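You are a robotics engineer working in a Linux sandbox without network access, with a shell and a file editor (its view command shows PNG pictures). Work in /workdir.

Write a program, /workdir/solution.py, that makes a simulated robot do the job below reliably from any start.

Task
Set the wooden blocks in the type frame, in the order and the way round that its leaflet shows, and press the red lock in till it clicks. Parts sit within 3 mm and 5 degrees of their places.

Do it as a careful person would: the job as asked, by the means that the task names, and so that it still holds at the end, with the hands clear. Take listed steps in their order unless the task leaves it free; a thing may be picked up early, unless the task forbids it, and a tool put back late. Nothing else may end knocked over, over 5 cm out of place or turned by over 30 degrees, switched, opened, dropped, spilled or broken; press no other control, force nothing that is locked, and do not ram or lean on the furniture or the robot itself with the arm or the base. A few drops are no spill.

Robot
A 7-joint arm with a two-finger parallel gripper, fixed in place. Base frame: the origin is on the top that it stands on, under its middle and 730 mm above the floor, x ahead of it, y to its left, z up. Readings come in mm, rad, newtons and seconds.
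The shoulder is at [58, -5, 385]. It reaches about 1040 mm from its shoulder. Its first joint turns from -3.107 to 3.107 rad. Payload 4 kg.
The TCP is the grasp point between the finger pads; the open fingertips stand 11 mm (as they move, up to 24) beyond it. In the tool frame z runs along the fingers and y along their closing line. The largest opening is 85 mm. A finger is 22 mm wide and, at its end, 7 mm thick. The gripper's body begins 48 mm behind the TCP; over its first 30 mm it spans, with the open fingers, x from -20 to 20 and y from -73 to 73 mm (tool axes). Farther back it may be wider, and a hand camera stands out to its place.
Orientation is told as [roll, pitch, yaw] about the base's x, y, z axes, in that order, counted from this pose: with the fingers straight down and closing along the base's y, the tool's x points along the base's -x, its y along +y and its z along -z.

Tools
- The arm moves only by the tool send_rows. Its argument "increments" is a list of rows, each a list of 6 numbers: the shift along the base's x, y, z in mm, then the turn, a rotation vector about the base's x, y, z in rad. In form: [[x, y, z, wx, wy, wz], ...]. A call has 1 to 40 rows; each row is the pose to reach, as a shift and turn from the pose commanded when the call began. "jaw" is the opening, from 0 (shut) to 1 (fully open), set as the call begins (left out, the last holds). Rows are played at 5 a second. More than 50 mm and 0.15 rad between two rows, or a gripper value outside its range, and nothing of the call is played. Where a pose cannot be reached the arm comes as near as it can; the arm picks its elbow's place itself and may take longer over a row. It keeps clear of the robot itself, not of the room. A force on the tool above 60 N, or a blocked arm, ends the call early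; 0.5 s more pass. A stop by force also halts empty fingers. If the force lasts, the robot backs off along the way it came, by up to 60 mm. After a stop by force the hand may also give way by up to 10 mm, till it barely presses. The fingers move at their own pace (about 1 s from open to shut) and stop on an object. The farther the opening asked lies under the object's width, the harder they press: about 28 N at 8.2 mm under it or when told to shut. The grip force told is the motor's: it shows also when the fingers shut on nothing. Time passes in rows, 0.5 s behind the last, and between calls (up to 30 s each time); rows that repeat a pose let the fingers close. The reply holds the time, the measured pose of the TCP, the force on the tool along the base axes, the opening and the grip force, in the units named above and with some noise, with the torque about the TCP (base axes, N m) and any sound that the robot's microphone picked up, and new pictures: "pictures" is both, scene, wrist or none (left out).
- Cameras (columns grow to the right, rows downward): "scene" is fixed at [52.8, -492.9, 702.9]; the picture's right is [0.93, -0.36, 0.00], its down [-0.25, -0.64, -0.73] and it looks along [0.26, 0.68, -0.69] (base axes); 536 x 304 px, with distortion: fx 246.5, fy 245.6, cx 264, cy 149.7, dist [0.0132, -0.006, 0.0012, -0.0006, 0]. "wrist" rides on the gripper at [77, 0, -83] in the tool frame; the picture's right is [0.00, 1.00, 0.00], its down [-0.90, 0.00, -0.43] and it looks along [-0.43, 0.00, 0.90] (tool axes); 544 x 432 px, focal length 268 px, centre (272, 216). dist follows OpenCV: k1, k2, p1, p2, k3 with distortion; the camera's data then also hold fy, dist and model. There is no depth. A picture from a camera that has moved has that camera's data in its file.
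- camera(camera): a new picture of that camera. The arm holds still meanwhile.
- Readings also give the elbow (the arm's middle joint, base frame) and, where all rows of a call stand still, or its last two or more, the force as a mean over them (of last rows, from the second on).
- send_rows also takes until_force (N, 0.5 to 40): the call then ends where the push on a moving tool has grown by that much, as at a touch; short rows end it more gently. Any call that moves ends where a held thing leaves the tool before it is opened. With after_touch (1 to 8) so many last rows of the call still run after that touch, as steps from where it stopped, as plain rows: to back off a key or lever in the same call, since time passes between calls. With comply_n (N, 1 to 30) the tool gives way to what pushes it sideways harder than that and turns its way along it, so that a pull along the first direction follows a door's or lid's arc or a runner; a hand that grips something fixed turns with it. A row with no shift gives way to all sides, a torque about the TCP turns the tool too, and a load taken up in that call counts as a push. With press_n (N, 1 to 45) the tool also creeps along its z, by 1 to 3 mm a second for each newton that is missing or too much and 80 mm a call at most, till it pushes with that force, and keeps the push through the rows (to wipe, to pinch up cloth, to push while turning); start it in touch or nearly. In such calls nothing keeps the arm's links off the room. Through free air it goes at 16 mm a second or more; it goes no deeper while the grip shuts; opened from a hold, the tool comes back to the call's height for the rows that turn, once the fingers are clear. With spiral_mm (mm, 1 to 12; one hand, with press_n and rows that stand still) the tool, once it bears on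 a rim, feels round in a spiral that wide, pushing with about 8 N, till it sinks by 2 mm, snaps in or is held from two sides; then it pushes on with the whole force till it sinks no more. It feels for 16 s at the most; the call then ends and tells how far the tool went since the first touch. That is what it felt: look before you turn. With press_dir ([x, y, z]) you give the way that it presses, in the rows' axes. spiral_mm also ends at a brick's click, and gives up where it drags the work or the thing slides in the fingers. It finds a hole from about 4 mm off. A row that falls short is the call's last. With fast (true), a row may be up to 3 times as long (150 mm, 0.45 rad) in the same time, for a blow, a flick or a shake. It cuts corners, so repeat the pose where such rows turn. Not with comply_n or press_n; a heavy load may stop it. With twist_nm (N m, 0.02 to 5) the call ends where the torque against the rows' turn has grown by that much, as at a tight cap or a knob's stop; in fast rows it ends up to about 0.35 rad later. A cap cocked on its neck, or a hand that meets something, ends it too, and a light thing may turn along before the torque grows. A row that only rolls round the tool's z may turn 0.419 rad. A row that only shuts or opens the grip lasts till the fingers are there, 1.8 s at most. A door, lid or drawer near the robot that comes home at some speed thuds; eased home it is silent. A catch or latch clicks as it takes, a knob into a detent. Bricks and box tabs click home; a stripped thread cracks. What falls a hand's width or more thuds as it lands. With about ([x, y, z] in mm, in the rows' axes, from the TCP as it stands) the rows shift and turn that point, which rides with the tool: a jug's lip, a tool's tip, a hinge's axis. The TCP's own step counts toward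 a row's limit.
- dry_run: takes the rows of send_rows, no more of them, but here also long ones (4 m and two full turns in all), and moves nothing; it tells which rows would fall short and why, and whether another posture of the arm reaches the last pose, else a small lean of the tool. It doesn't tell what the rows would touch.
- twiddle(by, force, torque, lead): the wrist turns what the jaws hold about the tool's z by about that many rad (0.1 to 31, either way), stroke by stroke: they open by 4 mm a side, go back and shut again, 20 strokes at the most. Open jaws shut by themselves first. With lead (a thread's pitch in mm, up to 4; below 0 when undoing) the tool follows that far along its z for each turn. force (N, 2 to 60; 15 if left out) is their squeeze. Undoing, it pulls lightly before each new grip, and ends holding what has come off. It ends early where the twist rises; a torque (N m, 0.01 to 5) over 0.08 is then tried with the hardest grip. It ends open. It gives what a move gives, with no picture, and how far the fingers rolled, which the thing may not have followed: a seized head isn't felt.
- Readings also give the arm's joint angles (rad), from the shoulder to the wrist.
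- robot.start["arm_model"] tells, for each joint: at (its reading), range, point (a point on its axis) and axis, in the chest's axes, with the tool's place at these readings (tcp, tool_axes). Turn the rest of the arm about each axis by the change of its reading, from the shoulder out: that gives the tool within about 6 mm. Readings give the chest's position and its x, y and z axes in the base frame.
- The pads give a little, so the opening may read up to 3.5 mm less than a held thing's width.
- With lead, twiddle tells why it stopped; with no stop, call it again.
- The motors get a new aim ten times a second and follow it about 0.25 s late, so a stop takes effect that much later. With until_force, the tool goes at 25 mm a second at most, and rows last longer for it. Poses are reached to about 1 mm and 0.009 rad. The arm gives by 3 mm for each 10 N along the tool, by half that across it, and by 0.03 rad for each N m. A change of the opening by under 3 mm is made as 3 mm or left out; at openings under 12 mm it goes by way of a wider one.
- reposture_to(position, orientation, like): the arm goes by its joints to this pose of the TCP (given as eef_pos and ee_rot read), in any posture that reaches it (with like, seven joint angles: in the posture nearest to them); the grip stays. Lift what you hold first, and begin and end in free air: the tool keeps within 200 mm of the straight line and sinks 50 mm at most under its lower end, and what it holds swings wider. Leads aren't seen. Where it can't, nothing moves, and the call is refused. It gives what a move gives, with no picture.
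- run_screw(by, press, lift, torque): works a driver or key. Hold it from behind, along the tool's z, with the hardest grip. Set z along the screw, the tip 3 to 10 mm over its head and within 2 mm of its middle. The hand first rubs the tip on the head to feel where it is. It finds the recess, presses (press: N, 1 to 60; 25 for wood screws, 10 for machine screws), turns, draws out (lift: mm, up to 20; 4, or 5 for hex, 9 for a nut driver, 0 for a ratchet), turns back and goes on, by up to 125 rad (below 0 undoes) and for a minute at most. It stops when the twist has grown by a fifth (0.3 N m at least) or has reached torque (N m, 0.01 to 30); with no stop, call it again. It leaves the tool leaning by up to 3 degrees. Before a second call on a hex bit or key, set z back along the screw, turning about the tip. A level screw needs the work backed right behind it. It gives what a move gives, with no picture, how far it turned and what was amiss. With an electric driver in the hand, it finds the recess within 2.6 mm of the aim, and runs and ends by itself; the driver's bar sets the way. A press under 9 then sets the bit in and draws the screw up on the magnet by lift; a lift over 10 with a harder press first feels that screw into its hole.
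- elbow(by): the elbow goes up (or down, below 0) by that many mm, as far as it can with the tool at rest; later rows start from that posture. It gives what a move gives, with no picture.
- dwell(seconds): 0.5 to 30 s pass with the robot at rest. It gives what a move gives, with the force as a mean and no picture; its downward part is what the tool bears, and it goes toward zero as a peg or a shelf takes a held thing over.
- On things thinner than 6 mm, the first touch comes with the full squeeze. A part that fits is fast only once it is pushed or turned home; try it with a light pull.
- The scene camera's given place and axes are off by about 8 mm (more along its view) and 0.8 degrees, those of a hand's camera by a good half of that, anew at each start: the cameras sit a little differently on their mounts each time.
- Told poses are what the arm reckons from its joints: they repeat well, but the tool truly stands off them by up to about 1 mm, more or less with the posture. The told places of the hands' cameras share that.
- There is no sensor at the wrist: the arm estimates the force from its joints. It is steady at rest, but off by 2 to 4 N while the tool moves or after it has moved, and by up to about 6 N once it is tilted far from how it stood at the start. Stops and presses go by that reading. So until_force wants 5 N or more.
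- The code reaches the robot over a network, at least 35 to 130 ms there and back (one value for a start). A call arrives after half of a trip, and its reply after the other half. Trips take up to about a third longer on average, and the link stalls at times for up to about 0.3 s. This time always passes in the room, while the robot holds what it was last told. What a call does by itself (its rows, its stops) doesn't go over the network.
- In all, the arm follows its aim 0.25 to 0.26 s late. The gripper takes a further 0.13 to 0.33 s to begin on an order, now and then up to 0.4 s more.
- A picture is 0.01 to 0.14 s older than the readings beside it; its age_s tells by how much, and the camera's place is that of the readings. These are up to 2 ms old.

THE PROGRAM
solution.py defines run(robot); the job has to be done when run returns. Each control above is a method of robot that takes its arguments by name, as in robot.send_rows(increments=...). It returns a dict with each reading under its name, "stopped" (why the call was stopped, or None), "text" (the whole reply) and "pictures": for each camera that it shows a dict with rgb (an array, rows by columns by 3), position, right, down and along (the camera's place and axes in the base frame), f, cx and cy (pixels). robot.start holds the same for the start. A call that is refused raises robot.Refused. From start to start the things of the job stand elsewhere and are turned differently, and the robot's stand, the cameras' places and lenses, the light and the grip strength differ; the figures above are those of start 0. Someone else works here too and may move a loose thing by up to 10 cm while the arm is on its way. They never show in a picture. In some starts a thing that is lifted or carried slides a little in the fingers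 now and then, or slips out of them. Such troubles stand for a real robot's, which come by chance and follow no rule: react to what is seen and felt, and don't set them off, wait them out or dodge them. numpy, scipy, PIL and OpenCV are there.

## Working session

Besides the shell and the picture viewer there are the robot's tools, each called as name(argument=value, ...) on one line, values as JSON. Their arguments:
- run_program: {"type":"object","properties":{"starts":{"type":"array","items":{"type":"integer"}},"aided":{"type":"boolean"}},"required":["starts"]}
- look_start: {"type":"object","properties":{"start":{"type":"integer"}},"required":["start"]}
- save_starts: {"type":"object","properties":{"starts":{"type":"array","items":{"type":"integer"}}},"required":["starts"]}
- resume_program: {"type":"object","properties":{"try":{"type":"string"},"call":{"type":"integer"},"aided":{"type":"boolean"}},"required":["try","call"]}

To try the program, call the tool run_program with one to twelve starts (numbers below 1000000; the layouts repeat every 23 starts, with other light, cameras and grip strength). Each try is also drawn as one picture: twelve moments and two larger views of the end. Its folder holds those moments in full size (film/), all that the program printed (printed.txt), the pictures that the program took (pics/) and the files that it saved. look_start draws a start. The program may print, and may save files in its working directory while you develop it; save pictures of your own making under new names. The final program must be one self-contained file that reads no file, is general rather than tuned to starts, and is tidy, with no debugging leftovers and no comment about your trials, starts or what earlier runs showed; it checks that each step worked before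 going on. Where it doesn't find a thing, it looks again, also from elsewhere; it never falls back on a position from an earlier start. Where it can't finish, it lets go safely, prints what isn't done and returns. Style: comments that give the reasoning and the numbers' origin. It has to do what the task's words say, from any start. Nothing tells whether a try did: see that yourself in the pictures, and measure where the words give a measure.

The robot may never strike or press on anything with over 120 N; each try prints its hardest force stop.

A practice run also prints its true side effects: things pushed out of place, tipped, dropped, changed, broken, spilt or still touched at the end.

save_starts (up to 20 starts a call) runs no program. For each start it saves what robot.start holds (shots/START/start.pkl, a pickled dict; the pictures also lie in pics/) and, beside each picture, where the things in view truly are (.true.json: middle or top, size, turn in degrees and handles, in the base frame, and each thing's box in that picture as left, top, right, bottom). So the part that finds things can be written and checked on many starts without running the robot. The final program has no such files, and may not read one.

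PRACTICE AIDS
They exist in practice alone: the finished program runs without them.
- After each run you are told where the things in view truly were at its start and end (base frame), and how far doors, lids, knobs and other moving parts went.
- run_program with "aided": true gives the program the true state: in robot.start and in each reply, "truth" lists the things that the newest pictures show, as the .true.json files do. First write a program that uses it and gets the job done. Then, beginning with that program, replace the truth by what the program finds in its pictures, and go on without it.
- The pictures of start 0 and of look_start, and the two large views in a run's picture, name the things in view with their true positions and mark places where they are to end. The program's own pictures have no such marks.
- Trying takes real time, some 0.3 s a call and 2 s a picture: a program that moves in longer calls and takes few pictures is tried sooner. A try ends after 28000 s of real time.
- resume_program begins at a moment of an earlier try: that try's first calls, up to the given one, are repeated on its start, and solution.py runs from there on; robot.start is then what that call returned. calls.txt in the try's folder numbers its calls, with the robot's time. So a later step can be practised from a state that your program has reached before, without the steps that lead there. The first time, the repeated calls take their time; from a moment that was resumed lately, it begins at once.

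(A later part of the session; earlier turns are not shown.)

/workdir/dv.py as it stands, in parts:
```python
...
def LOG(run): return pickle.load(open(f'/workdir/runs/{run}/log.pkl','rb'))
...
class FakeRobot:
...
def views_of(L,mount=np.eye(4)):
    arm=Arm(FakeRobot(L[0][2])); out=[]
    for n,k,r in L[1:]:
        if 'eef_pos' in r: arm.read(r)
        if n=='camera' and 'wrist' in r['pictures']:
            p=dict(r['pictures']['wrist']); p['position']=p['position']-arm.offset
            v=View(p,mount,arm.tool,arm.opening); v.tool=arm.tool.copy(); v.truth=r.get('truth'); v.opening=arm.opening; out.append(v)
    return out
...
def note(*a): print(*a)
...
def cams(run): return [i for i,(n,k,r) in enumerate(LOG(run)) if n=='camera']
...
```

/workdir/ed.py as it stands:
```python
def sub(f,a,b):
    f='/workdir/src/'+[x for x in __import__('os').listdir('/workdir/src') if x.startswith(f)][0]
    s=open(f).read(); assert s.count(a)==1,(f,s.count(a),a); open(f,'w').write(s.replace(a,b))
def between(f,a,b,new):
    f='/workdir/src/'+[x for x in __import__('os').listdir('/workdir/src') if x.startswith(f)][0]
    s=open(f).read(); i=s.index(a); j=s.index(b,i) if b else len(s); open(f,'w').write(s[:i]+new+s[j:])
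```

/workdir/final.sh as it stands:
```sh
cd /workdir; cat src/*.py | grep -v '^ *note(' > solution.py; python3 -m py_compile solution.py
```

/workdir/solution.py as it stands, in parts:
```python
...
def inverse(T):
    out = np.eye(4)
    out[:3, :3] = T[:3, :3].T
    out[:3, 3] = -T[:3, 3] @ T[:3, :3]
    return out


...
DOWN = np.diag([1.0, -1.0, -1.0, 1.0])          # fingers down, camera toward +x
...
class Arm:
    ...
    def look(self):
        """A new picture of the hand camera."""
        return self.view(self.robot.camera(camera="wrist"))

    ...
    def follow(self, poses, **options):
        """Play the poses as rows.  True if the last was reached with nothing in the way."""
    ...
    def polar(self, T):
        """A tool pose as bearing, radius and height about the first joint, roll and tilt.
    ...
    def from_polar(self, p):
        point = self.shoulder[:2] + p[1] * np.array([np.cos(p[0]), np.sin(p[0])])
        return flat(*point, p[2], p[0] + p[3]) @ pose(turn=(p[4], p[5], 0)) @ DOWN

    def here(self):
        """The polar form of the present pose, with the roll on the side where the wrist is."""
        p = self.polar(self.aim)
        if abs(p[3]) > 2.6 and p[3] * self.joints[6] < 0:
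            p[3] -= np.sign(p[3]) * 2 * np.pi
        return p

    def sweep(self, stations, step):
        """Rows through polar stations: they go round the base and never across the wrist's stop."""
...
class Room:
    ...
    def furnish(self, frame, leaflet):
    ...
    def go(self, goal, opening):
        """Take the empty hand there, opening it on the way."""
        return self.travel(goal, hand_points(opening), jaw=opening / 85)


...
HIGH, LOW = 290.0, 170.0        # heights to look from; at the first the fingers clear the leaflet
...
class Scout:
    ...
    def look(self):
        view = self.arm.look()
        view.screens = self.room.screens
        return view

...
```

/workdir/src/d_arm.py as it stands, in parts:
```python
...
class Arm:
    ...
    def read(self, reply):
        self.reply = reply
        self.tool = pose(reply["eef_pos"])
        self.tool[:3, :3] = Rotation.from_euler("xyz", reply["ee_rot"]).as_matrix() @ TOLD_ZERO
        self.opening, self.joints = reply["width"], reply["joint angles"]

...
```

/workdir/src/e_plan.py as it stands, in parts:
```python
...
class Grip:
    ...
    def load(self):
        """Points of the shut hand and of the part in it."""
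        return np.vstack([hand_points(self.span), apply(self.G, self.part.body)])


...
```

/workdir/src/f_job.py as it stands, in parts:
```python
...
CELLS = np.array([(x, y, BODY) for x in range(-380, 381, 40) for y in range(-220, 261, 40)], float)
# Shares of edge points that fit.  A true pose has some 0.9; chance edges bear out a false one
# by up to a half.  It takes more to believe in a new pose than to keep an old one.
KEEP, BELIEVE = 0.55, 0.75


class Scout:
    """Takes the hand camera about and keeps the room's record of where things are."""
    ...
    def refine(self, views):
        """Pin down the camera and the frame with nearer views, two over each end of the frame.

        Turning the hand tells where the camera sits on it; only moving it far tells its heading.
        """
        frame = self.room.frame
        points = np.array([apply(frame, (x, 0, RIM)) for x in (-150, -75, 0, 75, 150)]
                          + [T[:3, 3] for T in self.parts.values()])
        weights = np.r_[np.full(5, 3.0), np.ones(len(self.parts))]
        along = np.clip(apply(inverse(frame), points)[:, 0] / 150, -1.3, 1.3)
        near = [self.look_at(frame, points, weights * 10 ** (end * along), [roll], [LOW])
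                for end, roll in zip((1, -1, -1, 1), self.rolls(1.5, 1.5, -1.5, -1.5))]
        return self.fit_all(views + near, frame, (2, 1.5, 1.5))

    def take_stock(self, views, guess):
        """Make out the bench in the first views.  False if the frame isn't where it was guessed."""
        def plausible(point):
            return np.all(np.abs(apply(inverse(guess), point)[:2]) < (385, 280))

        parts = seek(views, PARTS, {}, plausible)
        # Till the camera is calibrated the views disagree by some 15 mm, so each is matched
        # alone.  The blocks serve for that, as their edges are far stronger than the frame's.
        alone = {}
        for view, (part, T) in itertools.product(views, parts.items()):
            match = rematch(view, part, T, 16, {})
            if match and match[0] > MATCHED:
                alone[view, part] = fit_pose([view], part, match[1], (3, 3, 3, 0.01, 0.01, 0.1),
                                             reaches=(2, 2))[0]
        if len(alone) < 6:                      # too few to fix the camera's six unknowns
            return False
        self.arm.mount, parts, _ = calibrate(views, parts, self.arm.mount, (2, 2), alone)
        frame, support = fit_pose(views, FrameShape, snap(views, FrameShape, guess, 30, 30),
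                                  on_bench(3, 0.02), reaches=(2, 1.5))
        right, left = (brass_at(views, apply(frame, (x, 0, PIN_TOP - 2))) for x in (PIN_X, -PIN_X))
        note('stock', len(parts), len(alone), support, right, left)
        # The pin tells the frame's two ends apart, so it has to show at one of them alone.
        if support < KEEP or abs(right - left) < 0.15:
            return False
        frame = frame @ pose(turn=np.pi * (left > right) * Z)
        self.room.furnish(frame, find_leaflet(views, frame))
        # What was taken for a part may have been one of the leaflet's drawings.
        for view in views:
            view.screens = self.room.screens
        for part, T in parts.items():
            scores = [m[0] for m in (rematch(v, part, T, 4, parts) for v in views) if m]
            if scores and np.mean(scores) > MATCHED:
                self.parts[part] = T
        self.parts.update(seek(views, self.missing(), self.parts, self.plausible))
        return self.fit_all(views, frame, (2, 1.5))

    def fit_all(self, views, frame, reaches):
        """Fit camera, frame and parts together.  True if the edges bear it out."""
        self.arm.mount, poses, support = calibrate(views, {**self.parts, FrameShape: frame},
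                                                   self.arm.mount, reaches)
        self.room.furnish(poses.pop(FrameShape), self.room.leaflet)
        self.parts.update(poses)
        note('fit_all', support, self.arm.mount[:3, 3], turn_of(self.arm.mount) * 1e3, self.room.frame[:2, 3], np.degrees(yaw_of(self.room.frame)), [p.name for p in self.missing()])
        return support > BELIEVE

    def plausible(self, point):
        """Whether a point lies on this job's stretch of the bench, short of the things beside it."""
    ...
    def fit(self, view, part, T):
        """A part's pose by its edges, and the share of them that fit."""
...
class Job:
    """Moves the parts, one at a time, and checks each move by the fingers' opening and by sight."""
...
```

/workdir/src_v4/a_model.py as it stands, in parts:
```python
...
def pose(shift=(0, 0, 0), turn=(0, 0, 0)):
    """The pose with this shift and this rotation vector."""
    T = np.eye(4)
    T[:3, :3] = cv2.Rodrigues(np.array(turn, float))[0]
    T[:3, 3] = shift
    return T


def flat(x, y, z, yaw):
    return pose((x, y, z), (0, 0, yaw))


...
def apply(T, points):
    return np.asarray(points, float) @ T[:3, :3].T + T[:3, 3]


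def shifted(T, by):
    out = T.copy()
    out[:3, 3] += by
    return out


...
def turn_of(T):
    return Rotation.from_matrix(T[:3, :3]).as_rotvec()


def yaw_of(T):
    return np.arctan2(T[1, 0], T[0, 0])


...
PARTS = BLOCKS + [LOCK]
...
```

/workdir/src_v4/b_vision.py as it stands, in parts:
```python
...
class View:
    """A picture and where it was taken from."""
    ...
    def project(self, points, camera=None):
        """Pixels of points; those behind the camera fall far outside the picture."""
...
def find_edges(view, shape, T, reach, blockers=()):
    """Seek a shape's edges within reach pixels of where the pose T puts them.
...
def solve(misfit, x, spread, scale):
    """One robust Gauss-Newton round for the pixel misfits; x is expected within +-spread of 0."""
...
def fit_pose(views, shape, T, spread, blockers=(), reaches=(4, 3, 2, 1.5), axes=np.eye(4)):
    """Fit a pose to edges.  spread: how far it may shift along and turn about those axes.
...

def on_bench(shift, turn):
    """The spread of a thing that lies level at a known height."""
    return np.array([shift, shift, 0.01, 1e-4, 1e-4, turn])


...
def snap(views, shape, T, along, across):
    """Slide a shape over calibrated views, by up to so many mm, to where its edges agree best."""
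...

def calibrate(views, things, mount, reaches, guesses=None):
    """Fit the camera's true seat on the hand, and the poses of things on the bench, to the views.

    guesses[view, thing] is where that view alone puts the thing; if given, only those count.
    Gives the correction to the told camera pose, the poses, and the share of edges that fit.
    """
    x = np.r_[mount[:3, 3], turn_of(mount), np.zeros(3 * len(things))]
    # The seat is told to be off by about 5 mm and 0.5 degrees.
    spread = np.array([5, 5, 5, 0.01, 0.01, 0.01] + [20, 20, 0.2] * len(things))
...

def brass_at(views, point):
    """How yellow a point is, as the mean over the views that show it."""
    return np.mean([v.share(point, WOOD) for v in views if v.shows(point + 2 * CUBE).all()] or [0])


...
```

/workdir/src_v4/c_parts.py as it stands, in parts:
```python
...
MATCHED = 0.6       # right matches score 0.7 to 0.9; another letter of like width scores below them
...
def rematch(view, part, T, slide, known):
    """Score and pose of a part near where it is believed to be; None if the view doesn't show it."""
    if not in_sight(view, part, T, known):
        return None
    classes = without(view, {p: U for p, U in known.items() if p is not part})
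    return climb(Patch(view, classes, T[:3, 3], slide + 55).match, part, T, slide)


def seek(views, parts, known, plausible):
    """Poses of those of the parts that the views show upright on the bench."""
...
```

```bash
cd /workdir && cat src/f_job.py | tail -n +331; cat shim.py
```

```text
        tool = self.parts[part] @ inverse(grip.G)
        if room.lane(tool, grip, grip.opening) < 0.5:
            return False
        top = raised(tool, part, grip.G)
        arm.straight(blend(top, tool, 0.4))
        # Touches count from 6 to 8 N, as the force reads up to 4 N wrong while the tool moves.
        if not arm.feel(tool, 3, 8):
            arm.straight(top)
            self.doubt(part)
            return False
        self.held = grip
        room.seated.discard(part)
        arm.grip(grip.span - 10)                # the full squeeze comes at 8.2 under the width
        # The fingers have centred the part between them.
        grip.G = shifted(grip.G, (apply(inverse(arm.tool), self.parts.pop(part)[:3, 3])
                                  - grip.G[:3, 3]) * (1, 0, 1))
        if self.holding():
            arm.straight(raised(arm.aim, part, grip.G), step=12)
        return self.holding()

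    def carry(self, place):
        """Bring the held part over a pose.  False if it is lost or the way is barred."""
        grip = self.held
        arrived = self.room.travel(raised(place @ inverse(grip.G), grip.part, grip.G), grip.load())
        return self.holding() and arrived

    def check_grip(self, view):
        """Measure how the held part sits in the fingers.  False if the picture doesn't tell.

        One picture tells height and pitch to a millimetre and two degrees only, less well than
        the bench did at the pick.  So they are changed only if the edges then fit clearly better.
        """
        grip, tool = self.held, self.arm.tool
        best = (tool @ grip.G, -1)
        for slides, spread in (([0], (2, 2, 0.05, 1e-3, 1e-3, 1e-3)),
                               (range(0, 19, 3), (2, 2, 2, 1e-3, 1e-3, 1e-3)),
                               (range(0, 19, 3), (4, 4, 3, 0.2, 0.2, 0.03))):
            if best[1] < 0.7:
                fits = [fit_pose([view], grip.part, shifted(tool @ grip.G, -slide * Z), spread)
                        for slide in slides]
                best = max(best, *fits, key=lambda f: f[1] + 0.15 * (f is best))
        note('in hand %.2f' % best[1], (best[0] - tool @ grip.G)[:3, 3], turn_of(best[0] @ inverse(tool @ grip.G)) * 1e3)
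        if best[1] < KEEP:
            return False
        # A part can't climb toward the palm; if it seems to, its distance is misjudged.
        G, eye = inverse(tool) @ best[0], apply(inverse(tool), view.eye)
        climbed = max(0, grip.G[2, 3] - G[2, 3])
        grip.G = shifted(G, (G[:3, 3] - eye) * climbed / (G[2, 3] - eye[2]))
        return True

    def set_down(self):
        """Leave the held part on the bench, where it is better to take."""
        arm, grip = self.arm, self.held
        place = self.room.way_down(grip, arm.tool @ grip.G, [UPRIGHT, *ON_EDGE, FACE_DOWN])
        if place is None:
            raise Stuck(f"there is no place to set the {grip.part.name} down")
        note('SET DOWN', grip.part.name, place[:3, 3], place[2, :3])
        if self.carry(place):
            self.check_grip(self.scout.look())
            arm.feel(shifted(place @ inverse(grip.G), -3 * Z), 2.5, 6)
            if self.holding():
                self.parts[grip.part] = place
                self.let_go(14)

    def set_in(self, place):
        """Lower the held part into the channel and slide it to its place, if it will go."""
        arm, room, grip = self.arm, self.room, self.held
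        part, turn = grip.part, inverse(room.frame @ slot(grip.part)) @ place
        if not self.carry(room.frame @ pose(ENTRY * X) @ slot(part) @ turn):
            return
        view = self.scout.look()
        if not self.check_grip(view) or room.way_in(grip) is None:
            return
        # The frame is fitted in the same picture as the part, so the errors of arm and camera cancel.
        frame = self.scout.frame_in(view, [part.box(arm.tool @ grip.G)])

        def at(along, across, up):
            """The tool pose that holds the part so far from its slot."""
            return frame @ pose((along, across, up)) @ slot(part) @ turn @ inverse(grip.G)

        def where():
            return apply(inverse(frame @ slot(part)), (arm.tool @ grip.G)[:3, 3])

        # Whatever stops the part lower than this lies under the rim, so it has entered.
        entered = RIM - FLOOR - 2.5
        above = (PIN_TOP if part is LOCK else RIM) - FLOOR + 3
        arm.feel(at(ENTRY, 0, above), 4, 8)
        if part is LOCK and self.holding() and where()[2] < above + 1.5:
            # The lock nudges the row out of its way, and then seeks the pin with its hole.
            arm.feel(at(0, 0, above), 1.5, 8)
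            arm.feel(at(0, 0, 0), 1.5, 6)
            note('down', where())
            if self.holding() and where()[2] > entered:
                arm.spiral(3, 9)
                note('spiral', where())
        elif part is not LOCK:
            # The channel is 1 mm wider than the blocks, so steps of 0.7 can't miss it.
            for across in (0, 0.7, -0.7, 1.4, -1.4, 2.1, -2.1):
                if self.holding() and entered < where()[2] < above + 1.5:
                    arm.follow([at(ENTRY, across, above)])
                    arm.feel(at(ENTRY, across, -2), 1.5, 6)
                    note('down', across, where())
            if self.holding() and where()[2] < entered:
                arm.feel(at(0, where()[1], where()[2] + 0.7), 1.5, 8)
                note('slid', where())
        if self.holding() and where()[2] < entered:
            self.parts[part] = room.frame @ slot(part)
            room.seated.add(part)
            self.let_go(8)
            if part is LOCK:
                self.press_lock()
            self.scout.update(self.scout.look())
            if part is BLOCKS[-1]:
                self.scout.proofread()
        elif self.holding():
            arm.straight(raised(arm.aim, part, grip.G), step=12)

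    def press_lock(self):
        """Press the lock home with the shut fingertips."""
        arm = self.arm
        arm.grip(0)
        tips = apply(arm.aim, [(x, 0, tip_reach(0)) for x in np.linspace(-FINGER, FINGER, 9)])
        tip = tips[tips[:, 2] < tips[:, 2].min() + 1].mean(axis=0)
        # 1.5 mm toward the frame's end, so that the fingers can't bear on the last block.
        home = shifted(arm.aim, apply(self.room.frame @ slot(LOCK), (1.5, 0, BODY / 2)) - tip)
        # It clicks at about 17 N, under which the arm gives by 5 mm.
        for force in (30, 40):
            arm.straight(shifted(home, 12 * Z), step=12)
            arm.feel(shifted(home, -14 * Z), 1, force)
            note('pressed', arm.tool[2, 3] - home[2, 3], arm.reply.get('heard'))
            # Till then it stands a good millimetre higher, should the click not be heard.
            self.locked = "snap" in arm.reply["text"] or -3 < arm.tool[2, 3] - home[2, 3] < 0.8
            if self.locked:
                break
        arm.straight(shifted(home, 30 * Z), step=12)
        arm.grip(LENGTH + 14)

    def advance(self):
        """Do the next thing that brings the part that is due nearer to its place."""
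        room = self.room
        part = room.in_the_way() or room.due()
        if part not in self.parts:
            return self.scout.search(part, self.last_seen.get(part, room.frame[:3, 3]))
        grip = room.plan(part)
        # A part that is hemmed in is freed by moving a neighbour.
        for other in room.neighbours(part):
            grip = grip or room.plan(other)
        if grip is None:
            return self.doubt(part)
        if not self.take(grip):
            return
        # Two tries at the row; a part that isn't due or won't go in is left on the bench.
        for _ in range(2):
            place = room.way_in(grip) if self.held and grip.part is room.due() else None
            if place is not None:
                self.set_in(place)
        for _ in range(3):
            if self.holding():
                self.set_down()
        if self.holding():
            raise Stuck(f"there is no free way for the {grip.part.name}")

    def work(self):
        self.scout.survey()
        for _ in range(80):                     # ten attempts a part
            self.last_seen.update({part: T[:3, 3] for part, T in self.parts.items()})
            self.advance()
            if self.locked:
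                return
        raise Stuck("too many attempts failed")

    def withdraw(self):
        """Set down what is still held, by feel, and lift the hand clear."""
        arm = self.arm
        if self.holding():
            arm.feel(shifted(arm.aim, -(self.held.part.lowest(arm.aim @ self.held.G) + 3) * Z), 2.5, 6)
            self.let_go(8)
        if arm.aim[2, 3] < 100:
            self.room.go(shifted(arm.aim, 50 * Z), 85)


def run(robot):
    job = Job(robot)
    try:
        job.work()
    except (Stuck, robot.Refused) as why:
        loose = ", ".join(part.name for part in BLOCKS if not job.room.in_row(part))
        print(f"Not done: {why}.  The lock is not pressed in; blocks not set: {loose or 'none'}.")
    finally:
        job.withdraw()


# ---- development shim (not part of the final program)
import pickle as _pk, traceback as _tb
np.set_printoptions(precision=2,suppress=True,linewidth=200)
_out=open('notes.txt','w')
def note(*a): print(*[np.round(x,2) if isinstance(x,(float,tuple)) else x for x in a],file=_out,flush=True)
class _Spy:
    def __init__(s, r): s._r=r; s.start=r.start; s.Refused=r.Refused; s.log=[('start',{},r.start)]
    def __getattr__(s, n):
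        f=getattr(s._r,n)
        def g(**k):
            _S[len(s.log)-1]=_snap(); out=f(**k); s.log.append((n,k,out))
            extra=[l for l in out['text'].split('\n') if l.split(':')[0] not in ('clock','eef_pos','ee_rot','force','mean force','wrist_torque','width','grasp_force','joint angles','elbow','chest position','chest axes',"joints allow a turn about the tool's z of",'stops so far')]
            if n=='send_rows': note('   #%d t=%.0f'%(len(s.log)-1,out['clock']),len(k['increments']),{a:np.round(b,2).tolist() for a,b in k.items() if a!='increments'} or '',out['eef_pos'],'F',out['force'],'w',out['width'],[e[:130] for e in extra] or '')
            else: note('   #%d'%(len(s.log)-1),n,*([] if n=='camera' else ['t=%.0f'%out['clock'],out.get('eef_pos'),out.get('elbow'),[e[:130] for e in extra]]))
            return out
        return g
_S={}; _jobs=[]; _init=Job.__init__
def _i2(s,r): _jobs.append(s); _init(s,r)
Job.__init__=_i2
def _snap():
    j=_jobs[0]; return dict(frame=j.room.frame,leaflet=j.room.leaflet,mount=j.arm.mount,aim=j.arm.aim,parts={p.name:T for p,T in j.parts.items()},held=j.held and (j.held.part.name,j.held.G))
_run=run
def run(robot):
    spy=_Spy(robot)
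    try: _run(spy)
    except Exception: print(_tb.format_exc())
    finally: _pk.dump(spy.log,open('log.pkl','wb')); _S[len(spy.log)-1]=_snap(); _pk.dump(_S,open('states.pkl','wb'))
DROP=0; TILT=0; SEED=2; LOCKOFF=0; ROW=0
if DROP or TILT:
    _carry=Job.carry; _done=set()
    def _c(s,place):
        g=s.held; rng=np.random.default_rng(int(abs(s.scout.first_tool[:3,3].sum()*10))+PARTS.index(g.part)*7+SEED)
        u=rng.random()
        if g.part not in _done and s.room.way_in(g) is not None and u<DROP:
            _done.add(g.part)
            if ROW and PARTS.index(g.part)>0: place=s.room.frame@pose((rng.uniform(-110,slot(g.part)[0,3]-20),rng.uniform(-12,12),18.5),rng.uniform(-.5,.5)*Z)@inverse(s.room.frame@slot(g.part))@place
            poses=s.room.route(raised(place@inverse(g.G),g.part,g.G),g.load())
            if poses:
                k=max(0,len(poses)-1-int(rng.integers(0,3))*(not ROW))
                if k and not s.arm.follow(poses[:k]): return s.holding() and False
                P=shifted(poses[k],np.r_[rng.uniform(-12,12,2),0])
                s.arm.follow([P]); s.arm.follow([P],jaw=(g.span+8)/85); note('INJECTED DROP',g.part.name)
                return s.holding() and False
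        elif g.part not in _done and s.room.way_in(g) is not None and (u<DROP+TILT or TILT and g.part is LOCK):
            _done.add(g.part)
            for _ in range(60):
                P=shifted(s.arm.aim,np.r_[rng.uniform(-60,60,2),rng.uniform(5,40)])@pose(turn=rng.uniform(0.9,1.5)*Y)
                P=P if rng.random()<0.5 else turned(P,rng.uniform(-1,1)*Z)
                land=(P@g.G)[:3,3]*(1,1,0)+12*Z
                if not s.arm.reaches(P) or s.room.clearance(P,g.load())<10 or s.room.clearance(pose(land),np.array([[x,y,0.] for x in (-40,0,40) for y in (-40,0,40)]))<5: continue
                poses=s.room.route(P,g.load())
                if poses:
                    if not s.arm.follow(poses): return s.holding() and False
                    s.arm.follow([P],jaw=(g.span+14)/85); note('INJECTED TILT',g.part.name)
                    return s.holding() and False
        return _carry(s,place)
    Job.carry=_c
if LOCKOFF:
    _check=Job.check_grip
    def _k(s,view):
        ok=_check(s,view)
        if s.held.part is LOCK: s.held.G=shifted(s.held.G,np.array([LOCKOFF,0,0.]))
        return ok
    Job.check_grip=_k
STEAL=0
if STEAL:
    _adv=Job.advance; _st=[]
    def _a(s):
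        if not _st and s.room.due() is BLOCKS[-1] and int(abs(s.scout.first_tool[:3,3].sum()*10))%1==0:
            _st.append(1); p=BLOCKS[1]; T=s.parts[p]; note('STEAL')
            if s.take(s.room.plan(p)):
                s.set_down(); s.parts[p]=T; s.room.seated.add(p); s.last_seen[p]=T[:3,3]
        return _adv(s)
    Job.advance=_a
```

```bash
cd /workdir && sh final.sh && python3 lint.py; cat t28.py; cat dv.py; ls runs | tail -8; ls shots | tr '\n' ' '
```

```text
unused local snap {'row'}
unused local edges {'eye'}
undefined set()
lines 1778 longest 110 ['note', 'truth']
from dv import *
import os
note=lambda *a:None
def alone(view,things,known):
    out={}
    for t,T in things.items():
        if t is FrameShape: T=snap([view],t,T,8,8)
        else:
            m=rematch(view,t,T,8,known)
            if not m or m[0]<MATCHED: continue
            T=m[1]
        T,s=fit_pose([view],t,T,(3,3,3,0.01,0.01,0.1),reaches=(2,2))
        if s>KEEP: out[view,t]=find_edges(view,t,T,1.5)
    return out
def cal2(views,things,mount,found,sig):
    n=len(things)
    x=np.r_[mount[:3,3],turn_of(mount),np.zeros(3*n+3*len(views))]
    spread=np.array([5,5,5,.008,.008,.008]+[20,20,.2]*n+[sig]*3*len(views))
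    def unpack(x):
        r=x[6:].reshape(-1,3); m=pose(x[:3],x[3:6])
        return m,{t:T@flat(a,b,0,c) for (t,T),(a,b,c) in zip(things.items(),r)},{v:shifted(v.told@m,d) for v,d in zip(views,r[n:])}
    def misfit(x):
        _,P,C=unpack(x)
        return np.concatenate([np.sum((v.project(apply(P[t],p),C[v])-uv)*nn,1) for (v,t),(p,uv,nn,_) in found.items() if v in C])
    for sc in (1,0.5): x,rest=solve(misfit,x,spread,sc)
    m,P,_=unpack(x); return m,P,np.mean(abs(rest)<1)
tot={}
for run in sorted(os.listdir('runs')):
    if not run.startswith('027'): continue
    cs=cams(run); L=LOG(run); j=job_at(run,cs[6]+1); vs=[j.view(c) for c in cs]; things={**j.parts,FrameShape:j.room.frame}
    t=time.time(); found={}
    for v in vs[:11]: found.update(alone(v,things,j.parts))
    t=time.time()-t
    res={'now':(j.arm.mount,things,0)}
    for name,idx,sig in (('H+L',range(7),0.5),('H+100 s0',[0,1,2,7,8,9,10],0.01),('H+100 s.2',[0,1,2,7,8,9,10],0.2),('H+100',[0,1,2,7,8,9,10],0.5),('all',range(11),0.5)):
        res[name]=cal2([vs[i] for i in idx],things,j.arm.mount,found,sig)
    print(run,len(vs),'%.1fs'%t)
    for name,(m,P,s) in res.items():
        F=P[FrameShape]; offs=[]
        for v in vs[11:]:
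            v.pose=v.told@m; j.room.frame=F; D=inverse(F)@j.scout.frame_in(v); x=apply(inverse(F),v.eye)[0]
            offs.append(apply(D,(110*np.sign(x),0,0))[1])
        ye=(np.degrees(yaw_of(F))+22.5)%45-22.5; tot.setdefault(name,[[],[]]); tot[name][0]+=offs; tot[name][1].append(ye)
        if name in('now','H+100'): print('  %-8s'%name,'%.2f'%s,m[:3,3].round(1),(turn_of(m)*1e3).round(),'yaw %.2f'%ye,np.round(offs,1))
for n,(o,y) in tot.items(): print(n,'across rms %.2f max %.2f  yaw rms %.2f'%(np.sqrt(np.mean(np.square(o))),np.abs(o).max(),np.sqrt(np.mean(np.square(y)))))
import pickle,glob,sys,time
import numpy as np, cv2
np.set_printoptions(precision=2,suppress=True,linewidth=200)
for f in sorted(glob.glob('/workdir/src/*.py')): exec(compile(open(f).read(),f,'exec'),globals())
def LOG(run): return pickle.load(open(f'/workdir/runs/{run}/log.pkl','rb'))
def sheet(ims,name,cols=3,scale=1):
    ims=[cv2.resize(np.ascontiguousarray(i),None,fx=scale,fy=scale,interpolation=cv2.INTER_CUBIC) if scale!=1 else i for i in ims]
    while len(ims)%cols: ims.append(np.zeros_like(ims[0]))
    cv2.imwrite(f'/workdir/tmp/{name}.png',np.vstack([np.hstack(ims[i:i+cols]) for i in range(0,len(ims),cols)]))
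class FakeRobot:
    def __init__(s,start): s.start=start
def views_of(L,mount=np.eye(4)):
    arm=Arm(FakeRobot(L[0][2])); out=[]
    for n,k,r in L[1:]:
        if 'eef_pos' in r: arm.read(r)
        if n=='camera' and 'wrist' in r['pictures']:
            p=dict(r['pictures']['wrist']); p['position']=p['position']-arm.offset
            v=View(p,mount,arm.tool,arm.opening); v.tool=arm.tool.copy(); v.truth=r.get('truth'); v.opening=arm.opening; out.append(v)
    return out
NAMES={'drop block':'drop','letter t block':'T','letter n block':'N','letter i block':'I','letter r block':'R','letter p block':'P','leaf block':'leaf','red lock':'lock'}
BY={p.name:p for p in PARTS}
def truths(L):
    out={}
    for n,k,r in L:
        for t in r.get('truth') or []:
            out.setdefault(NAMES.get(t['name'],t['name']),t)
    return out
def tpose(t): return flat(t['centre'][0],t['centre'][1],BODY/2,np.radians(t['yaw']))
def draw(v,items,scale=1):
    im=cv2.resize(v.rgb[:,:,::-1].astype(np.uint8),None,fx=scale,fy=scale,interpolation=cv2.INTER_CUBIC)
    for shape,T,col in items:
        p=shape.edges(apply(inverse(T),v.eye))[0]
        for u in v.project(apply(T,p)):
            u=(u+0.5)*scale-0.5
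            if abs(u).max()<5000: cv2.circle(im,tuple(int(round(a*16)) for a in u),8,col,-1,cv2.LINE_AA,4)
    return im
def note(*a): print(*a)
def pics(run,idx,name='a',cols=3,scale=1):
    L=LOG(run); sheet([L[i][2]['pictures']['wrist']['rgb'][:,:,::-1] for i in idx],name,cols,scale)
def cams(run): return [i for i,(n,k,r) in enumerate(LOG(run)) if n=='camera']
def job_at(run,i):
    """the job as it stood after call i, with the present code"""
    L=LOG(run); S=pickle.load(open(f'/workdir/runs/{run}/states.pkl','rb'))[i]
    job=Job(FakeRobot(L[0][2])); job.arm.read([r for n,k,r in L[:i+1] if n!='camera'][-1]); job.arm.aim=S['aim']; job.arm.mount=S['mount']
    job.room.furnish(S['frame'],S['leaflet']); job.parts.update({BY[n]:T for n,T in S['parts'].items()})
    job.room.seated={p for p,T in job.parts.items() if job.room.at_slot(p,T)}
    if S['held']: job.held=Grip(BY[S['held'][0]],S['held'][1])
    job.L=L
    def view(k):
        arm=Arm(FakeRobot(L[0][2])); arm.mount=S['mount']; arm.read([r for n,_,r in L[:k+1] if n!='camera'][-1]); v=arm.view(L[k][2]); v.screens=job.room.screens; return v
    job.view=view
    return job
027_start12
027_start35
027_start46
027_start48
027_start51
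027_start52
027_start54
027_start58
0 1 10 11 2 3 4 5 6 7 8 9 
```

look_start(start=19)

```text
clock: 0.0
eef_pos: [23.8, 458.9, 257.6]
ee_rot: [0.0, -0.002, 0.003]
force: [0.0, 0.0, 0.0]
wrist_torque: [0.0, 0.0, 0.0]
width: 85.1
grasp_force: 0.1
joint angles: [1.552, 0.52, -0.143, 1.682, 0.089, 0.946, 1.417]
elbow: [70.2, 208.0, 751.1]
chest position: [-0.2, 0.2, 384.9]
chest axes: [[1.0, 0.0002, 0.0], [-0.0002, 1.0, 0.0], [0.0, 0.0, 1.0]]
pictures: runs/028_start19/pics/000_scene.png, runs/028_start19/pics/000_wrist.png
```

View /workdir/runs/028_start19/pics/000_scene.png

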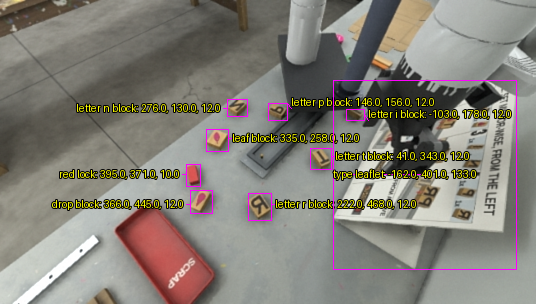

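View /workdir/runs/028_start19/pics/000_wrist.png

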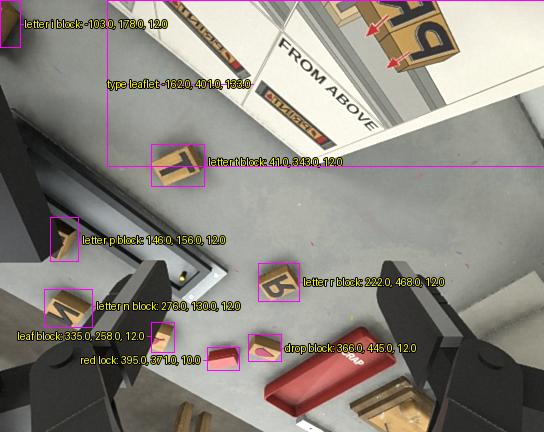

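save_starts(starts=[19,42,65])

```text
shots/19: start.pkl, pics/000_scene.true.json, pics/000_wrist.true.json
shots/42: start.pkl, pics/000_scene.true.json, pics/000_wrist.true.json
shots/65: start.pkl, pics/000_scene.true.json, pics/000_wrist.true.json
```

```bash
cd /workdir && cat shots/19/pics/000_scene.true.json | python3 -c "
import json,sys
for t in json.load(sys.stdin): print(t)" | cut -c1-260; python3 -c "
import pickle,cv2,numpy as np
ims=[]
for s in (19,42,65):
    d=pickle.load(open(f'shots/{s}/start.pkl','rb')); print(s,d['eef_pos'],d['chest position'],d['pictures']['scene']['position'])
    ims.append(cv2.resize(d['pictures']['scene']['rgb'][20:200,200:420,::-1],None,fx=3,fy=3,interpolation=cv2.INTER_CUBIC))
cv2.imwrite('tmp/a.png',np.hstack(ims))
"; ls -d runs/*start19
```

```text
time_s
things
19 [23.8, 458.9, 257.6] [-0.2, 0.2, 384.9] [219.7 644.6 541. ]
42 [451.6, 85.9, 350.6] [-0.0, 0.1, 384.9] [224.5 644.8 702.2]
65 [486.7, 283.7, 253.1] [0.1, -0.0, 384.6] [396.5 643.2 542.9]
runs/023_start19
runs/024_start19
runs/025_start19
runs/028_start19
```

View /workdir/tmp/a.png

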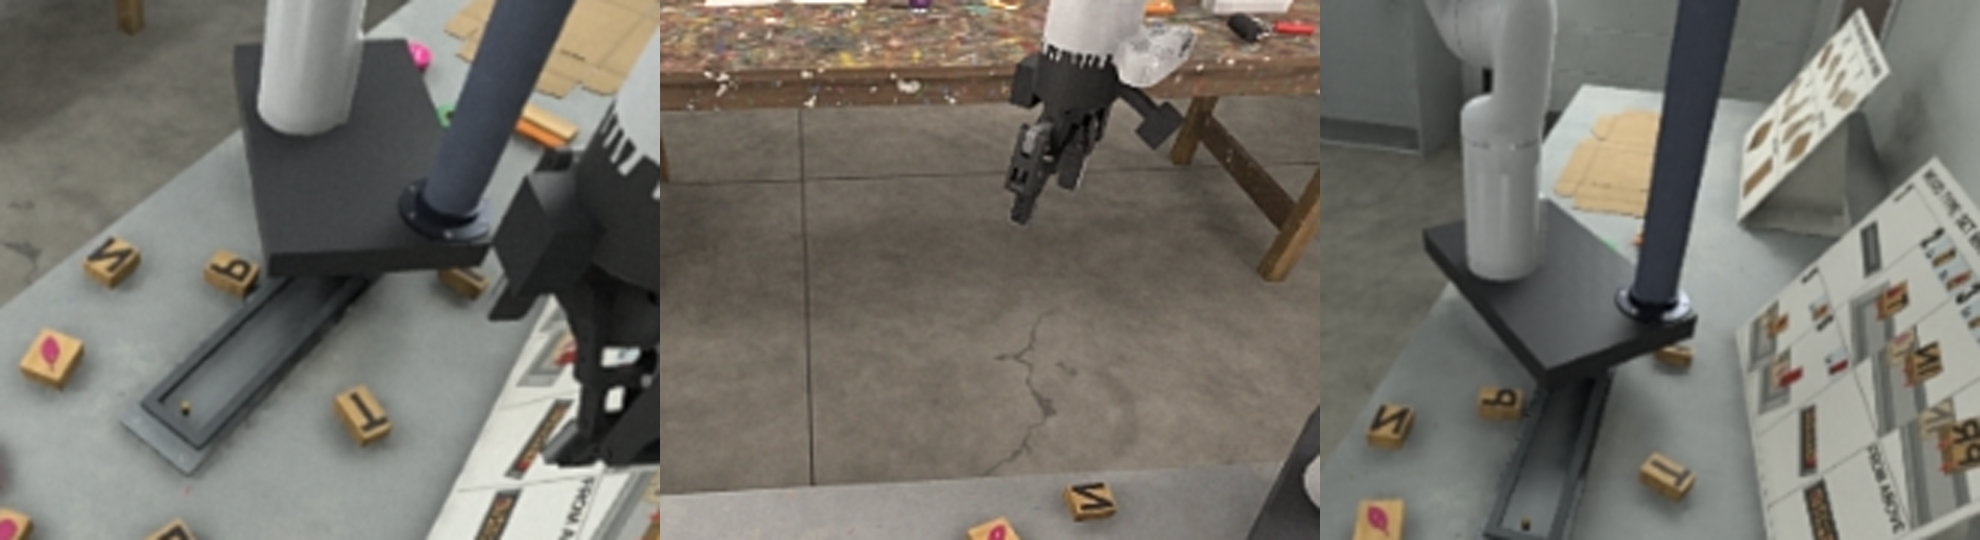

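```bash
cd /workdir && python3 -c "
import json
for s in (19,42,65):
    seen={}
    for c in ('scene','wrist'):
        for t in json.load(open(f'shots/{s}/pics/000_{c}.true.json'))['things']: seen[t['name']]=t
    print(s,[(n[:9],t.get('centre'),t.get('yaw')) for n,t in sorted(seen.items())])
import pickle
d=pickle.load(open('shots/19/start.pkl','rb')); m=d['arm_model']
import numpy as np
np.set_printoptions(precision=3,suppress=True)
for k,v in m.items(): print(k,np.array(v))
"; cat runs/025_start19/printed.txt | head -30; cat runs/024_start19/printed.txt | head
```

```text
19 [('drop bloc', [366.0, 445.0, 12.0], -26.0), ('leaf bloc', [335.0, 258.0, 12.0], 154.0), ('letter i ', [-103.0, 178.0, 12.0], 41.0), ('letter n ', [276.0, 130.0, 12.0], 140.0), ('letter p ', [146.0, 156.0, 12.0], 55.0), ('letter r ', [222.0, 468.0, 12.0], -150.0), ('letter t ', [41.0, 343.0, 12.0], 22.0), ('red lock', [395.0, 371.0, 10.0], -165.0), ('type leaf', [-162.0, 401.0, 133.0], 52.0)]
42 [('drop bloc', [366.0, 445.0, 12.0], -26.0), ('leaf bloc', [335.0, 258.0, 12.0], 154.0), ('letter i ', [-103.0, 178.0, 12.0], 41.0), ('letter n ', [276.0, 130.0, 12.0], 140.0), ('letter p ', [146.0, 156.0, 12.0], 55.0), ('letter r ', [222.0, 468.0, 12.0], -150.0), ('letter t ', [41.0, 343.0, 12.0], 22.0), ('red lock', [395.0, 371.0, 10.0], -165.0)]
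65 [('drop bloc', [366.0, 445.0, 12.0], -26.0), ('leaf bloc', [335.0, 258.0, 12.0], 154.0), ('letter i ', [-103.0, 178.0, 12.0], 41.0), ('letter n ', [276.0, 130.0, 12.0], 140.0), ('letter p ', [146.0, 156.0, 12.0], 55.0), ('letter r ', [222.0, 468.0, 12.0], -150.0), ('letter t ', [41.0, 343.0, 12.0], 22.0), ('long clam', [668.0, 591.0, 5.0], 47.0), ('red lock', [395.0, 371.0, 10.0], -165.0), ('scrap tra', [438.0, 559.0, 13.0], 45.0)]
at [ 1.551  0.519 -0.143  1.683  0.089  0.945  1.417]
range [[-3.054  3.054]
 [-2.199  2.199]
 [-3.054  3.054]
 [ 0.035  2.531]
 [-3.054  3.054]
 [-2.042  2.042]
 [-3.054  3.054]]
point [[  60.     0.  -128.3]
 [  65.4   -0.1    0. ]
 [  73.8  104.1  182.7]
 [  69.5  207.9  365.8]
 [  37.   374.1  244.2]
 [  23.4  458.9  182.2]
 [  23.5  459.    14.8]]
axis [[ 0.     0.     1.   ]
 [-1.     0.02   0.   ]
 [-0.01  -0.496 -0.868]
 [-0.992 -0.104  0.071]
 [ 0.126 -0.801  0.585]
 [-0.988 -0.157 -0.002]
 [-0.002 -0.001  1.   ]]
slides [False False False False False False False]
tcp [  23.7  459.1 -127.3]
tool_axes [[-1.    -0.003 -0.002]
 [-0.003  1.     0.001]
 [ 0.002  0.001 -1.   ]]
Not done: the type frame was not found.  The lock is not pressed in; blocks not set: drop, T, N, I, R, P, leaf.cat: runs/025_start19/printed.txt: No such file or directory
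```

```bash
cd /workdir && export OMP_NUM_THREADS=1 OPENBLAS_NUM_THREADS=1; cp -r src src_v5; cat ed.py; time python3 t28.py 2>&1 | grep -v '^frame' | tail -32
```

```text
def sub(f,a,b):
    f='/workdir/src/'+[x for x in __import__('os').listdir('/workdir/src') if x.startswith(f)][0]
    s=open(f).read(); assert s.count(a)==1,(f,s.count(a),a); open(f,'w').write(s.replace(a,b))
def between(f,a,b,new):
    f='/workdir/src/'+[x for x in __import__('os').listdir('/workdir/src') if x.startswith(f)][0]
    s=open(f).read(); i=s.index(a); j=s.index(b,i) if b else len(s); open(f,'w').write(s[:i]+new+s[j:])
027_start12 14 2.9s
  now      0.00 [ 1.3  5.  -9.2] [  5.  -5. -10.] yaw 0.35 [3.1 1.  2.5]
  H+100    0.95 [ 1.3  4.1 -9.3] [ 2. -6. -6.] yaw 0.05 [1.8 0.9 0.8]
027_start35 14 3.5s
  now      0.00 [ 0.  -0.6  3.9] [-4. -1.  6.] yaw -0.00 [-0.4 -0.3 -0.7]
  H+100    0.97 [ 0.1 -0.4  3.3] [-3. -1.  6.] yaw -0.00 [-0.5 -0.4 -0.8]
027_start46 12 2.8s
  now      0.00 [-4.5 -0.9  8.2] [-2. -3.  3.] yaw 0.01 [-0.2]
  H+100    0.96 [-4.6 -1.1  7.8] [-3. -3.  4.] yaw -0.10 [-0.1]
027_start48 14 2.4s
  now      0.00 [3.4 6.  6.3] [ -1. -10.  -1.] yaw -0.09 [-0.5  0.3 -0.3]
  H+100    0.97 [3.5 6.  5.7] [-1. -9. -2.] yaw -0.03 [-0.7 -0.2 -0.2]
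027_start51 12 2.5s
  now      0.00 [2.2 2.4 0.4] [8. 4. 3.] yaw 0.13 [-0.5]
  H+100    0.98 [ 2.1  2.6 -0.3] [8. 5. 4.] yaw 0.03 [-0.2]
027_start52 14 3.2s
  now      0.00 [ 1.1 -1.3  8.7] [-8.  5. 17.] yaw -0.06 [-0.1  0.  -0.1]
  H+100    0.96 [ 1.1 -1.4  8. ] [-9.  6. 17.] yaw -0.08 [-0.2  0.  -0.2]
027_start54 15 2.5s
  now      0.00 [ 3.  -0.9 -1. ] [-3. -5.  6.] yaw 0.09 [-0.1 -0.1  0.   0.3]
  H+100    0.97 [ 2.9 -1.  -1.9] [-3. -5.  6.] yaw 0.07 [-0.2 -0.3 -0.3 -0. ]
027_start58 14 2.4s
  now      0.00 [-0.1 -2.9 -0.9] [1. 8. 2.] yaw 0.00 [-0.2 -0.3 -0.3]
  H+100    0.97 [-0.4 -3.2 -1. ] [1. 8. 2.] yaw -0.01 [-0.1 -0.  -0.4]
now across rms 0.93 max 3.05  yaw rms 0.14
H+L across rms 0.60 max 1.80  yaw rms 0.06
H+100 s0 across rms 0.54 max 1.48  yaw rms 0.11
H+100 s.2 across rms 0.56 max 1.72  yaw rms 0.06
H+100 across rms 0.56 max 1.79  yaw rms 0.06
all across rms 0.49 max 1.47  yaw rms 0.05
real	1m21.661s
user	1m19.498s
sys	0m0.388s
```

```bash
cd /workdir && export OMP_NUM_THREADS=1 OPENBLAS_NUM_THREADS=1; python3 - <<'EOF'
from ed import *
between('b','def calibrate(','def brass_at','')
s=open('src/c_parts.py').read()
s+='''

# ---------------------------------------------------------------- calibrating the camera

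def edges_alone(view, thing, T, slide):
    """A thing's edges as one view has them, within slide mm of the pose; None if it isn't there."""
    if thing is FrameShape:
        T = snap([view], thing, T, slide, slide)
    else:
        score, T = rematch(view, thing, T, slide, {}) or (0, T)
        if score < MATCHED:
            return None
    T, support = fit_pose([view], thing, T, (3, 3, 3, 0.01, 0.01, 0.1), reaches=(2, 2))
    return find_edges(view, thing, T, 1.5) if support > KEEP else None


def calibrate(views, things, mount, slide):
    """Fit the camera's true seat on the hand, and the poses of things on the bench, to the views.

    Till then the views disagree, by up to slide mm, so each finds the edges for itself.
    Gives the correction to the told camera pose, the poses, and whether the edges bear them out.
    """
    found = {(v, thing): edges_alone(v, thing, T, slide) for v in views for thing, T in things.items()}
    found = {key: edges for key, edges in found.items() if edges}
    if len(found) < 6:                          # too few to fix the camera's six unknowns
        return mount, things, False
    x = np.r_[mount[:3, 3], turn_of(mount), np.zeros(3 * len(things) + 3 * len(views))]
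    # The seat is told to be off by about 5 mm and 0.5 degrees; each pose of the arm adds a little.
    spread = np.array([5] * 3 + [0.008] * 3 + [20, 20, 0.2] * len(things) + [0.3] * 3 * len(views))

    def unpack(x):
        mount, triples = pose(x[:3], x[3:6]), x[6:].reshape(-1, 3)
        poses = {thing: T @ flat(dx, dy, 0, yaw)
                 for (thing, T), (dx, dy, yaw) in zip(things.items(), triples)}
        return mount, poses, {v: shifted(v.told @ mount, by) for v, by in zip(views, triples[len(things):])}

    def misfit(x):
        _, poses, cameras = unpack(x)
        return np.concatenate([np.sum((v.project(apply(poses[thing], p), cameras[v]) - uv) * n, axis=1)
                               for (v, thing), (p, uv, n, _) in found.items()])

    for scale in (1, 0.5):
        x, rest = solve(misfit, x, spread, scale)
    mount, poses, cameras = unpack(x)
    for view in views:
        view.pose = cameras[view]
    note('calibrate', len(found), np.mean(np.abs(rest) < 1), mount[:3, 3], turn_of(mount) * 1e3)
    return mount, poses, np.mean(np.abs(rest) < 1) > BELIEVE
'''
open('src/c_parts.py','w').write(s)
sub('f','''# Shares of edge points that fit.  A true pose has some 0.9; chance edges bear out a false one
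# by up to a half.  It takes more to believe in a new pose than to keep an old one.
KEEP, BELIEVE = 0.55, 0.75
''','')
sub('b','''def on_bench(shift, turn):''','''# Shares of edge points that fit.  A true pose has some 0.9; chance edges bear out a false one
# by up to a half.  It takes more to believe in a new pose than to keep an old one.
KEEP, BELIEVE = 0.55, 0.75


def on_bench(shift, turn):''')
between('f','        parts = seek(views, PARTS, {}, plausible)','        frame, support = fit_pose(views, FrameShape, snap','''        # Till the camera is calibrated the views disagree by some 15 mm.  The blocks serve
        # to begin with, as their edges are far stronger than the frame's.
        self.arm.mount, parts, sound = calibrate(views, seek(views, PARTS, {}, plausible),
                                                 self.arm.mount, 16)
        if not sound:
            return False
''')
sub('f',"note('stock', len(parts), len(alone), support, right, left)","note('stock', len(parts), support, right, left)")
sub('f','''        return self.fit_all(views, frame, (2, 1.5))

    def fit_all(self, views, frame, reaches):
        """Fit camera, frame and parts together.  True if the edges bear it out."""
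        self.arm.mount, poses, support = calibrate(views, {**self.parts, FrameShape: frame},
                                                   self.arm.mount, reaches)
''','''        return self.fit_all(views)

    def fit_all(self, views):
        """Fit camera, frame and parts together.  True if the edges bear it out."""
        self.arm.mount, poses, sound = calibrate(views, {**self.parts, FrameShape: self.room.frame},
                                                 self.arm.mount, 8)
''')
sub('f',"note('fit_all', support, self.arm.mount[:3, 3], turn_of(self.arm.mount) * 1e3, self","note('fit_all', self")
sub('f',"        return support > BELIEVE\n\n    def plausible","        return sound\n\n    def plausible")
sub('f',"return self.fit_all(views + near, frame, (2, 1.5, 1.5))","return self.fit_all(views + near)")
EOF
cat > t29.py <<'EOF'
from dv import *
import os
quiet=note
# offline replay of the survey's vision with the present code
for run in sorted(os.listdir('runs')):
    if not any(run.startswith(a) for a in sys.argv[1:]) or not os.path.exists(f'runs/{run}/log.pkl'): continue
    L=LOG(run); cs=[c for c in cams(run) if 'wrist' in L[c][2]['pictures']]
    job=Job(FakeRobot(L[0][2])); vs=views_of(L); t=time.time()
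    for v in vs: v.screens=job.room.screens
    guess=max(map(spot_frame,[View(L[0][2]['pictures']['scene']),job.scout.first_view]),key=lambda s:s[0])[1]
    print(run,'guess',guess[:2,3],np.degrees(yaw_of(guess)).round())
    if job.scout.take_stock(vs[:3],guess):
        for v in vs[3:7]: v.pose=v.told@job.arm.mount; v.screens=job.room.screens
        print('  ->',job.scout.fit_all(vs[:7]),'%.0fs'%(time.time()-t))
EOF
python3 t29.py 027 025_start19 2>&1 | cut -c1-150
```

```text
027_start12 guess [392.86  81.94] 42.0
calibrate 21 0.9567207657095298 [  0.87   4.04 -10.02] [ 2.15 -4.3  -8.63]
stock 8 0.8785046728971962 1.0 0.0
calibrate 24 0.9497173460279679 [  0.73   3.97 -10.11] [  2.05  -3.74 -10.42]
fit_all [406.52 101.11] 45.353172454347316 []
calibrate 44 0.9519829564077351 [ 1.68  4.12 -9.51] [ 2.09 -6.55 -5.8 ]
fit_all [406.28 101.85] 45.01329386331989 []
  -> True 33s
027_start35 guess [406.59  88.39] 45.0
calibrate 21 0.9725910064239829 [-0.12 -0.56  2.57] [-4.25 -0.41  4.01]
stock 8 0.9738095238095238 1.0 0.0
calibrate 24 0.9762171236709569 [-0.22 -0.37  3.02] [-3.55 -0.36  4.77]
fit_all [405.58 103.19] 45.08267420711974 []
calibrate 43 0.9750513184904469 [ 0.1  -0.25  3.44] [-3.11 -1.31  5.8 ]
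fit_all [405.69 103.11] 45.02498818336624 []
  -> True 30s
027_start46 guess [341.18  86.62] 45.0
calibrate 18 0.9777034559643255 [-4.48 -0.65  6.73] [-2.05 -2.98  4.4 ]
stock 8 0.9183333333333333 1.0 0.0
calibrate 21 0.976952184382525 [-4.79 -1.06  7.57] [-2.95 -2.51  5.54]
fit_all [335.04 102.39] 44.82531826125869 []
calibrate 41 0.9764809902740937 [-4.63 -1.18  8.  ] [-3.1  -2.75  3.06]
fit_all [335.06 102.29] 44.990123835127015 []
  -> True 35s
027_start48 guess [ 370. -220.] 0.0
calibrate 19 0.9705882352941176 [2.99 5.89 4.52] [-1.72 -7.83 -3.79]
stock 8 0.9333910034602076 1.0 0.0
calibrate 22 0.9763149800061519 [2.89 6.18 5.09] [-0.84 -7.84 -2.9 ]
fit_all [ 360.55 -215.34] 0.04230265278396837 []
calibrate 40 0.973279065652097 [3.45 6.11 5.7 ] [-1.21 -9.54 -0.69]
fit_all [ 360.36 -215.43] -0.08541726496772564 []
  -> True 33s
027_start51 guess [346.28 133.67] 48.0
calibrate 21 0.9807060755336617 [ 2.18  2.76 -0.97] [7.88 4.17 5.48]
stock 8 0.9379243452958292 1.0 0.0
calibrate 24 0.9835390946502057 [ 2.28  2.65 -0.72] [7.7  3.86 6.13]
fit_all [371.21 138.4 ] 44.94396500263367 []
calibrate 44 0.9796302099655281 [ 2.05  2.5  -0.21] [7.58 4.6  3.29]
fit_all [371.2  138.29] 45.10162627041689 []
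  -> True 33s
027_start52 guess [255. 325.] 90.0
calibrate 19 0.9712591240875912 [ 1.1  -1.27  7.06] [-8.31  6.05 16.52]
stock 8 0.89765625 1.0 0.0
calibrate 22 0.9480557167730702 [ 1.2  -1.51  7.17] [-8.74  5.77 16.87]
fit_all [265.39 309.34] 89.89605527234713 []
calibrate 39 0.9598558086187121 [ 1.11 -1.4   7.91] [-8.51  5.65 16.78]
fit_all [265.39 309.5 ] 89.93875092284843 []
  -> True 28s
027_start54 guess [330.  337.5] 0.0
calibrate 18 0.9819277108433735 [ 3.44 -0.66 -2.57] [-2.43 -6.59  7.3 ]
stock 8 0.9521531100478469 0.0 1.0
calibrate 21 0.9758588672237697 [ 3.44 -0.9  -2.56] [-2.89 -6.57  6.94]
fit_all [338.96 314.5 ] -179.98557641103557 []
calibrate 42 0.9804603411160788 [ 2.96 -1.08 -1.77] [-3.17 -5.39  6.26]
fit_all [339.13 314.52] -179.9200124635554 []
  -> True 29s
027_start58 guess [408.35  97.23] 45.0
calibrate 22 0.978021978021978 [-0.27 -3.19 -2.12] [0.38 7.36 2.82]
stock 8 0.9137055837563451 1.0 0.0
calibrate 25 0.9698133918770582 [-0.37 -3.29 -1.71] [0.4  7.59 2.71]
fit_all [406.15 102.75] 44.943288487062745 []
calibrate 45 0.9750268117052244 [-0.33 -2.99 -1.03] [1.14 7.87 1.45]
fit_all [406.17 102.67] 45.019385496683455 []
  -> True 32s
```

```bash
cd /workdir && cat > exp19.py <<'EOF'

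def _exp(robot):
    job=Job(robot); arm=job.arm; room=job.room
    F=flat(120,241,0,np.radians(45)); c=np.radians(52)
    room.furnish(F,flat(-162+67*np.sin(c),401-67*np.cos(c),0,c))
    arm.follow(arm.sweep([arm.here(), np.r_[arm.here()[0], 470, HIGH, arm.here()[3:]]], 30))
    for x,y,z,roll in ((60,420,170,0),(60,420,170,-0.6),(40,400,90,0),(0,330,60,0),(150,420,90,0),(260,300,90,0),(200,380,170,1.2)):
        T=arm.from_polar([*arm.polar(pose((x,y,z)))[:3],roll,0,0])
        ok=room.go(T,85); note('LOOK',x,y,z,roll,ok)
        if ok: arm.look()
    def target(az,lean,side,p=np.array([-111,187,0.])):
        T=pose(p+(3+11*np.sin(lean))*Z,az*Z)@pose(turn=lean*Y)@pose(turn=np.pi*side*Z)@DOWN
        return T@pose(-22*Z)
    out={}
    for side in (0,1):
        T=arm.from_polar([*arm.polar(pose((60,420,170)))[:3],2.4*side,0,0]); note('GO',room.go(T,45))
        for az in (70,85,100,115):
            for lean in (35,45,55,65):
                G=target(np.radians(az),np.radians(lean),side)
                poses=[shifted(G,np.array([np.cos(np.radians(az)),np.sin(np.radians(az)),0])*d) for d in range(90,-21,-5)]
                poses=[shifted(poses[0],60*Z)]+poses
                rows=[[*(T[:3, 3] - arm.aim[:3, 3]), *turn_of(T @ inverse(arm.aim))] for T in poses]
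                try: r=robot.dry_run(increments=np.array(rows).tolist())['text']
                except robot.Refused as e: r='REFUSED '+str(e)
                out[side,az,lean]=r
    _pk.dump(out,open('dry.pkl','wb'))
_run=_exp
EOF
cat src/*.py shim.py exp19.py > solution.py; python3 -m py_compile solution.py
```

```text
(no output)
```

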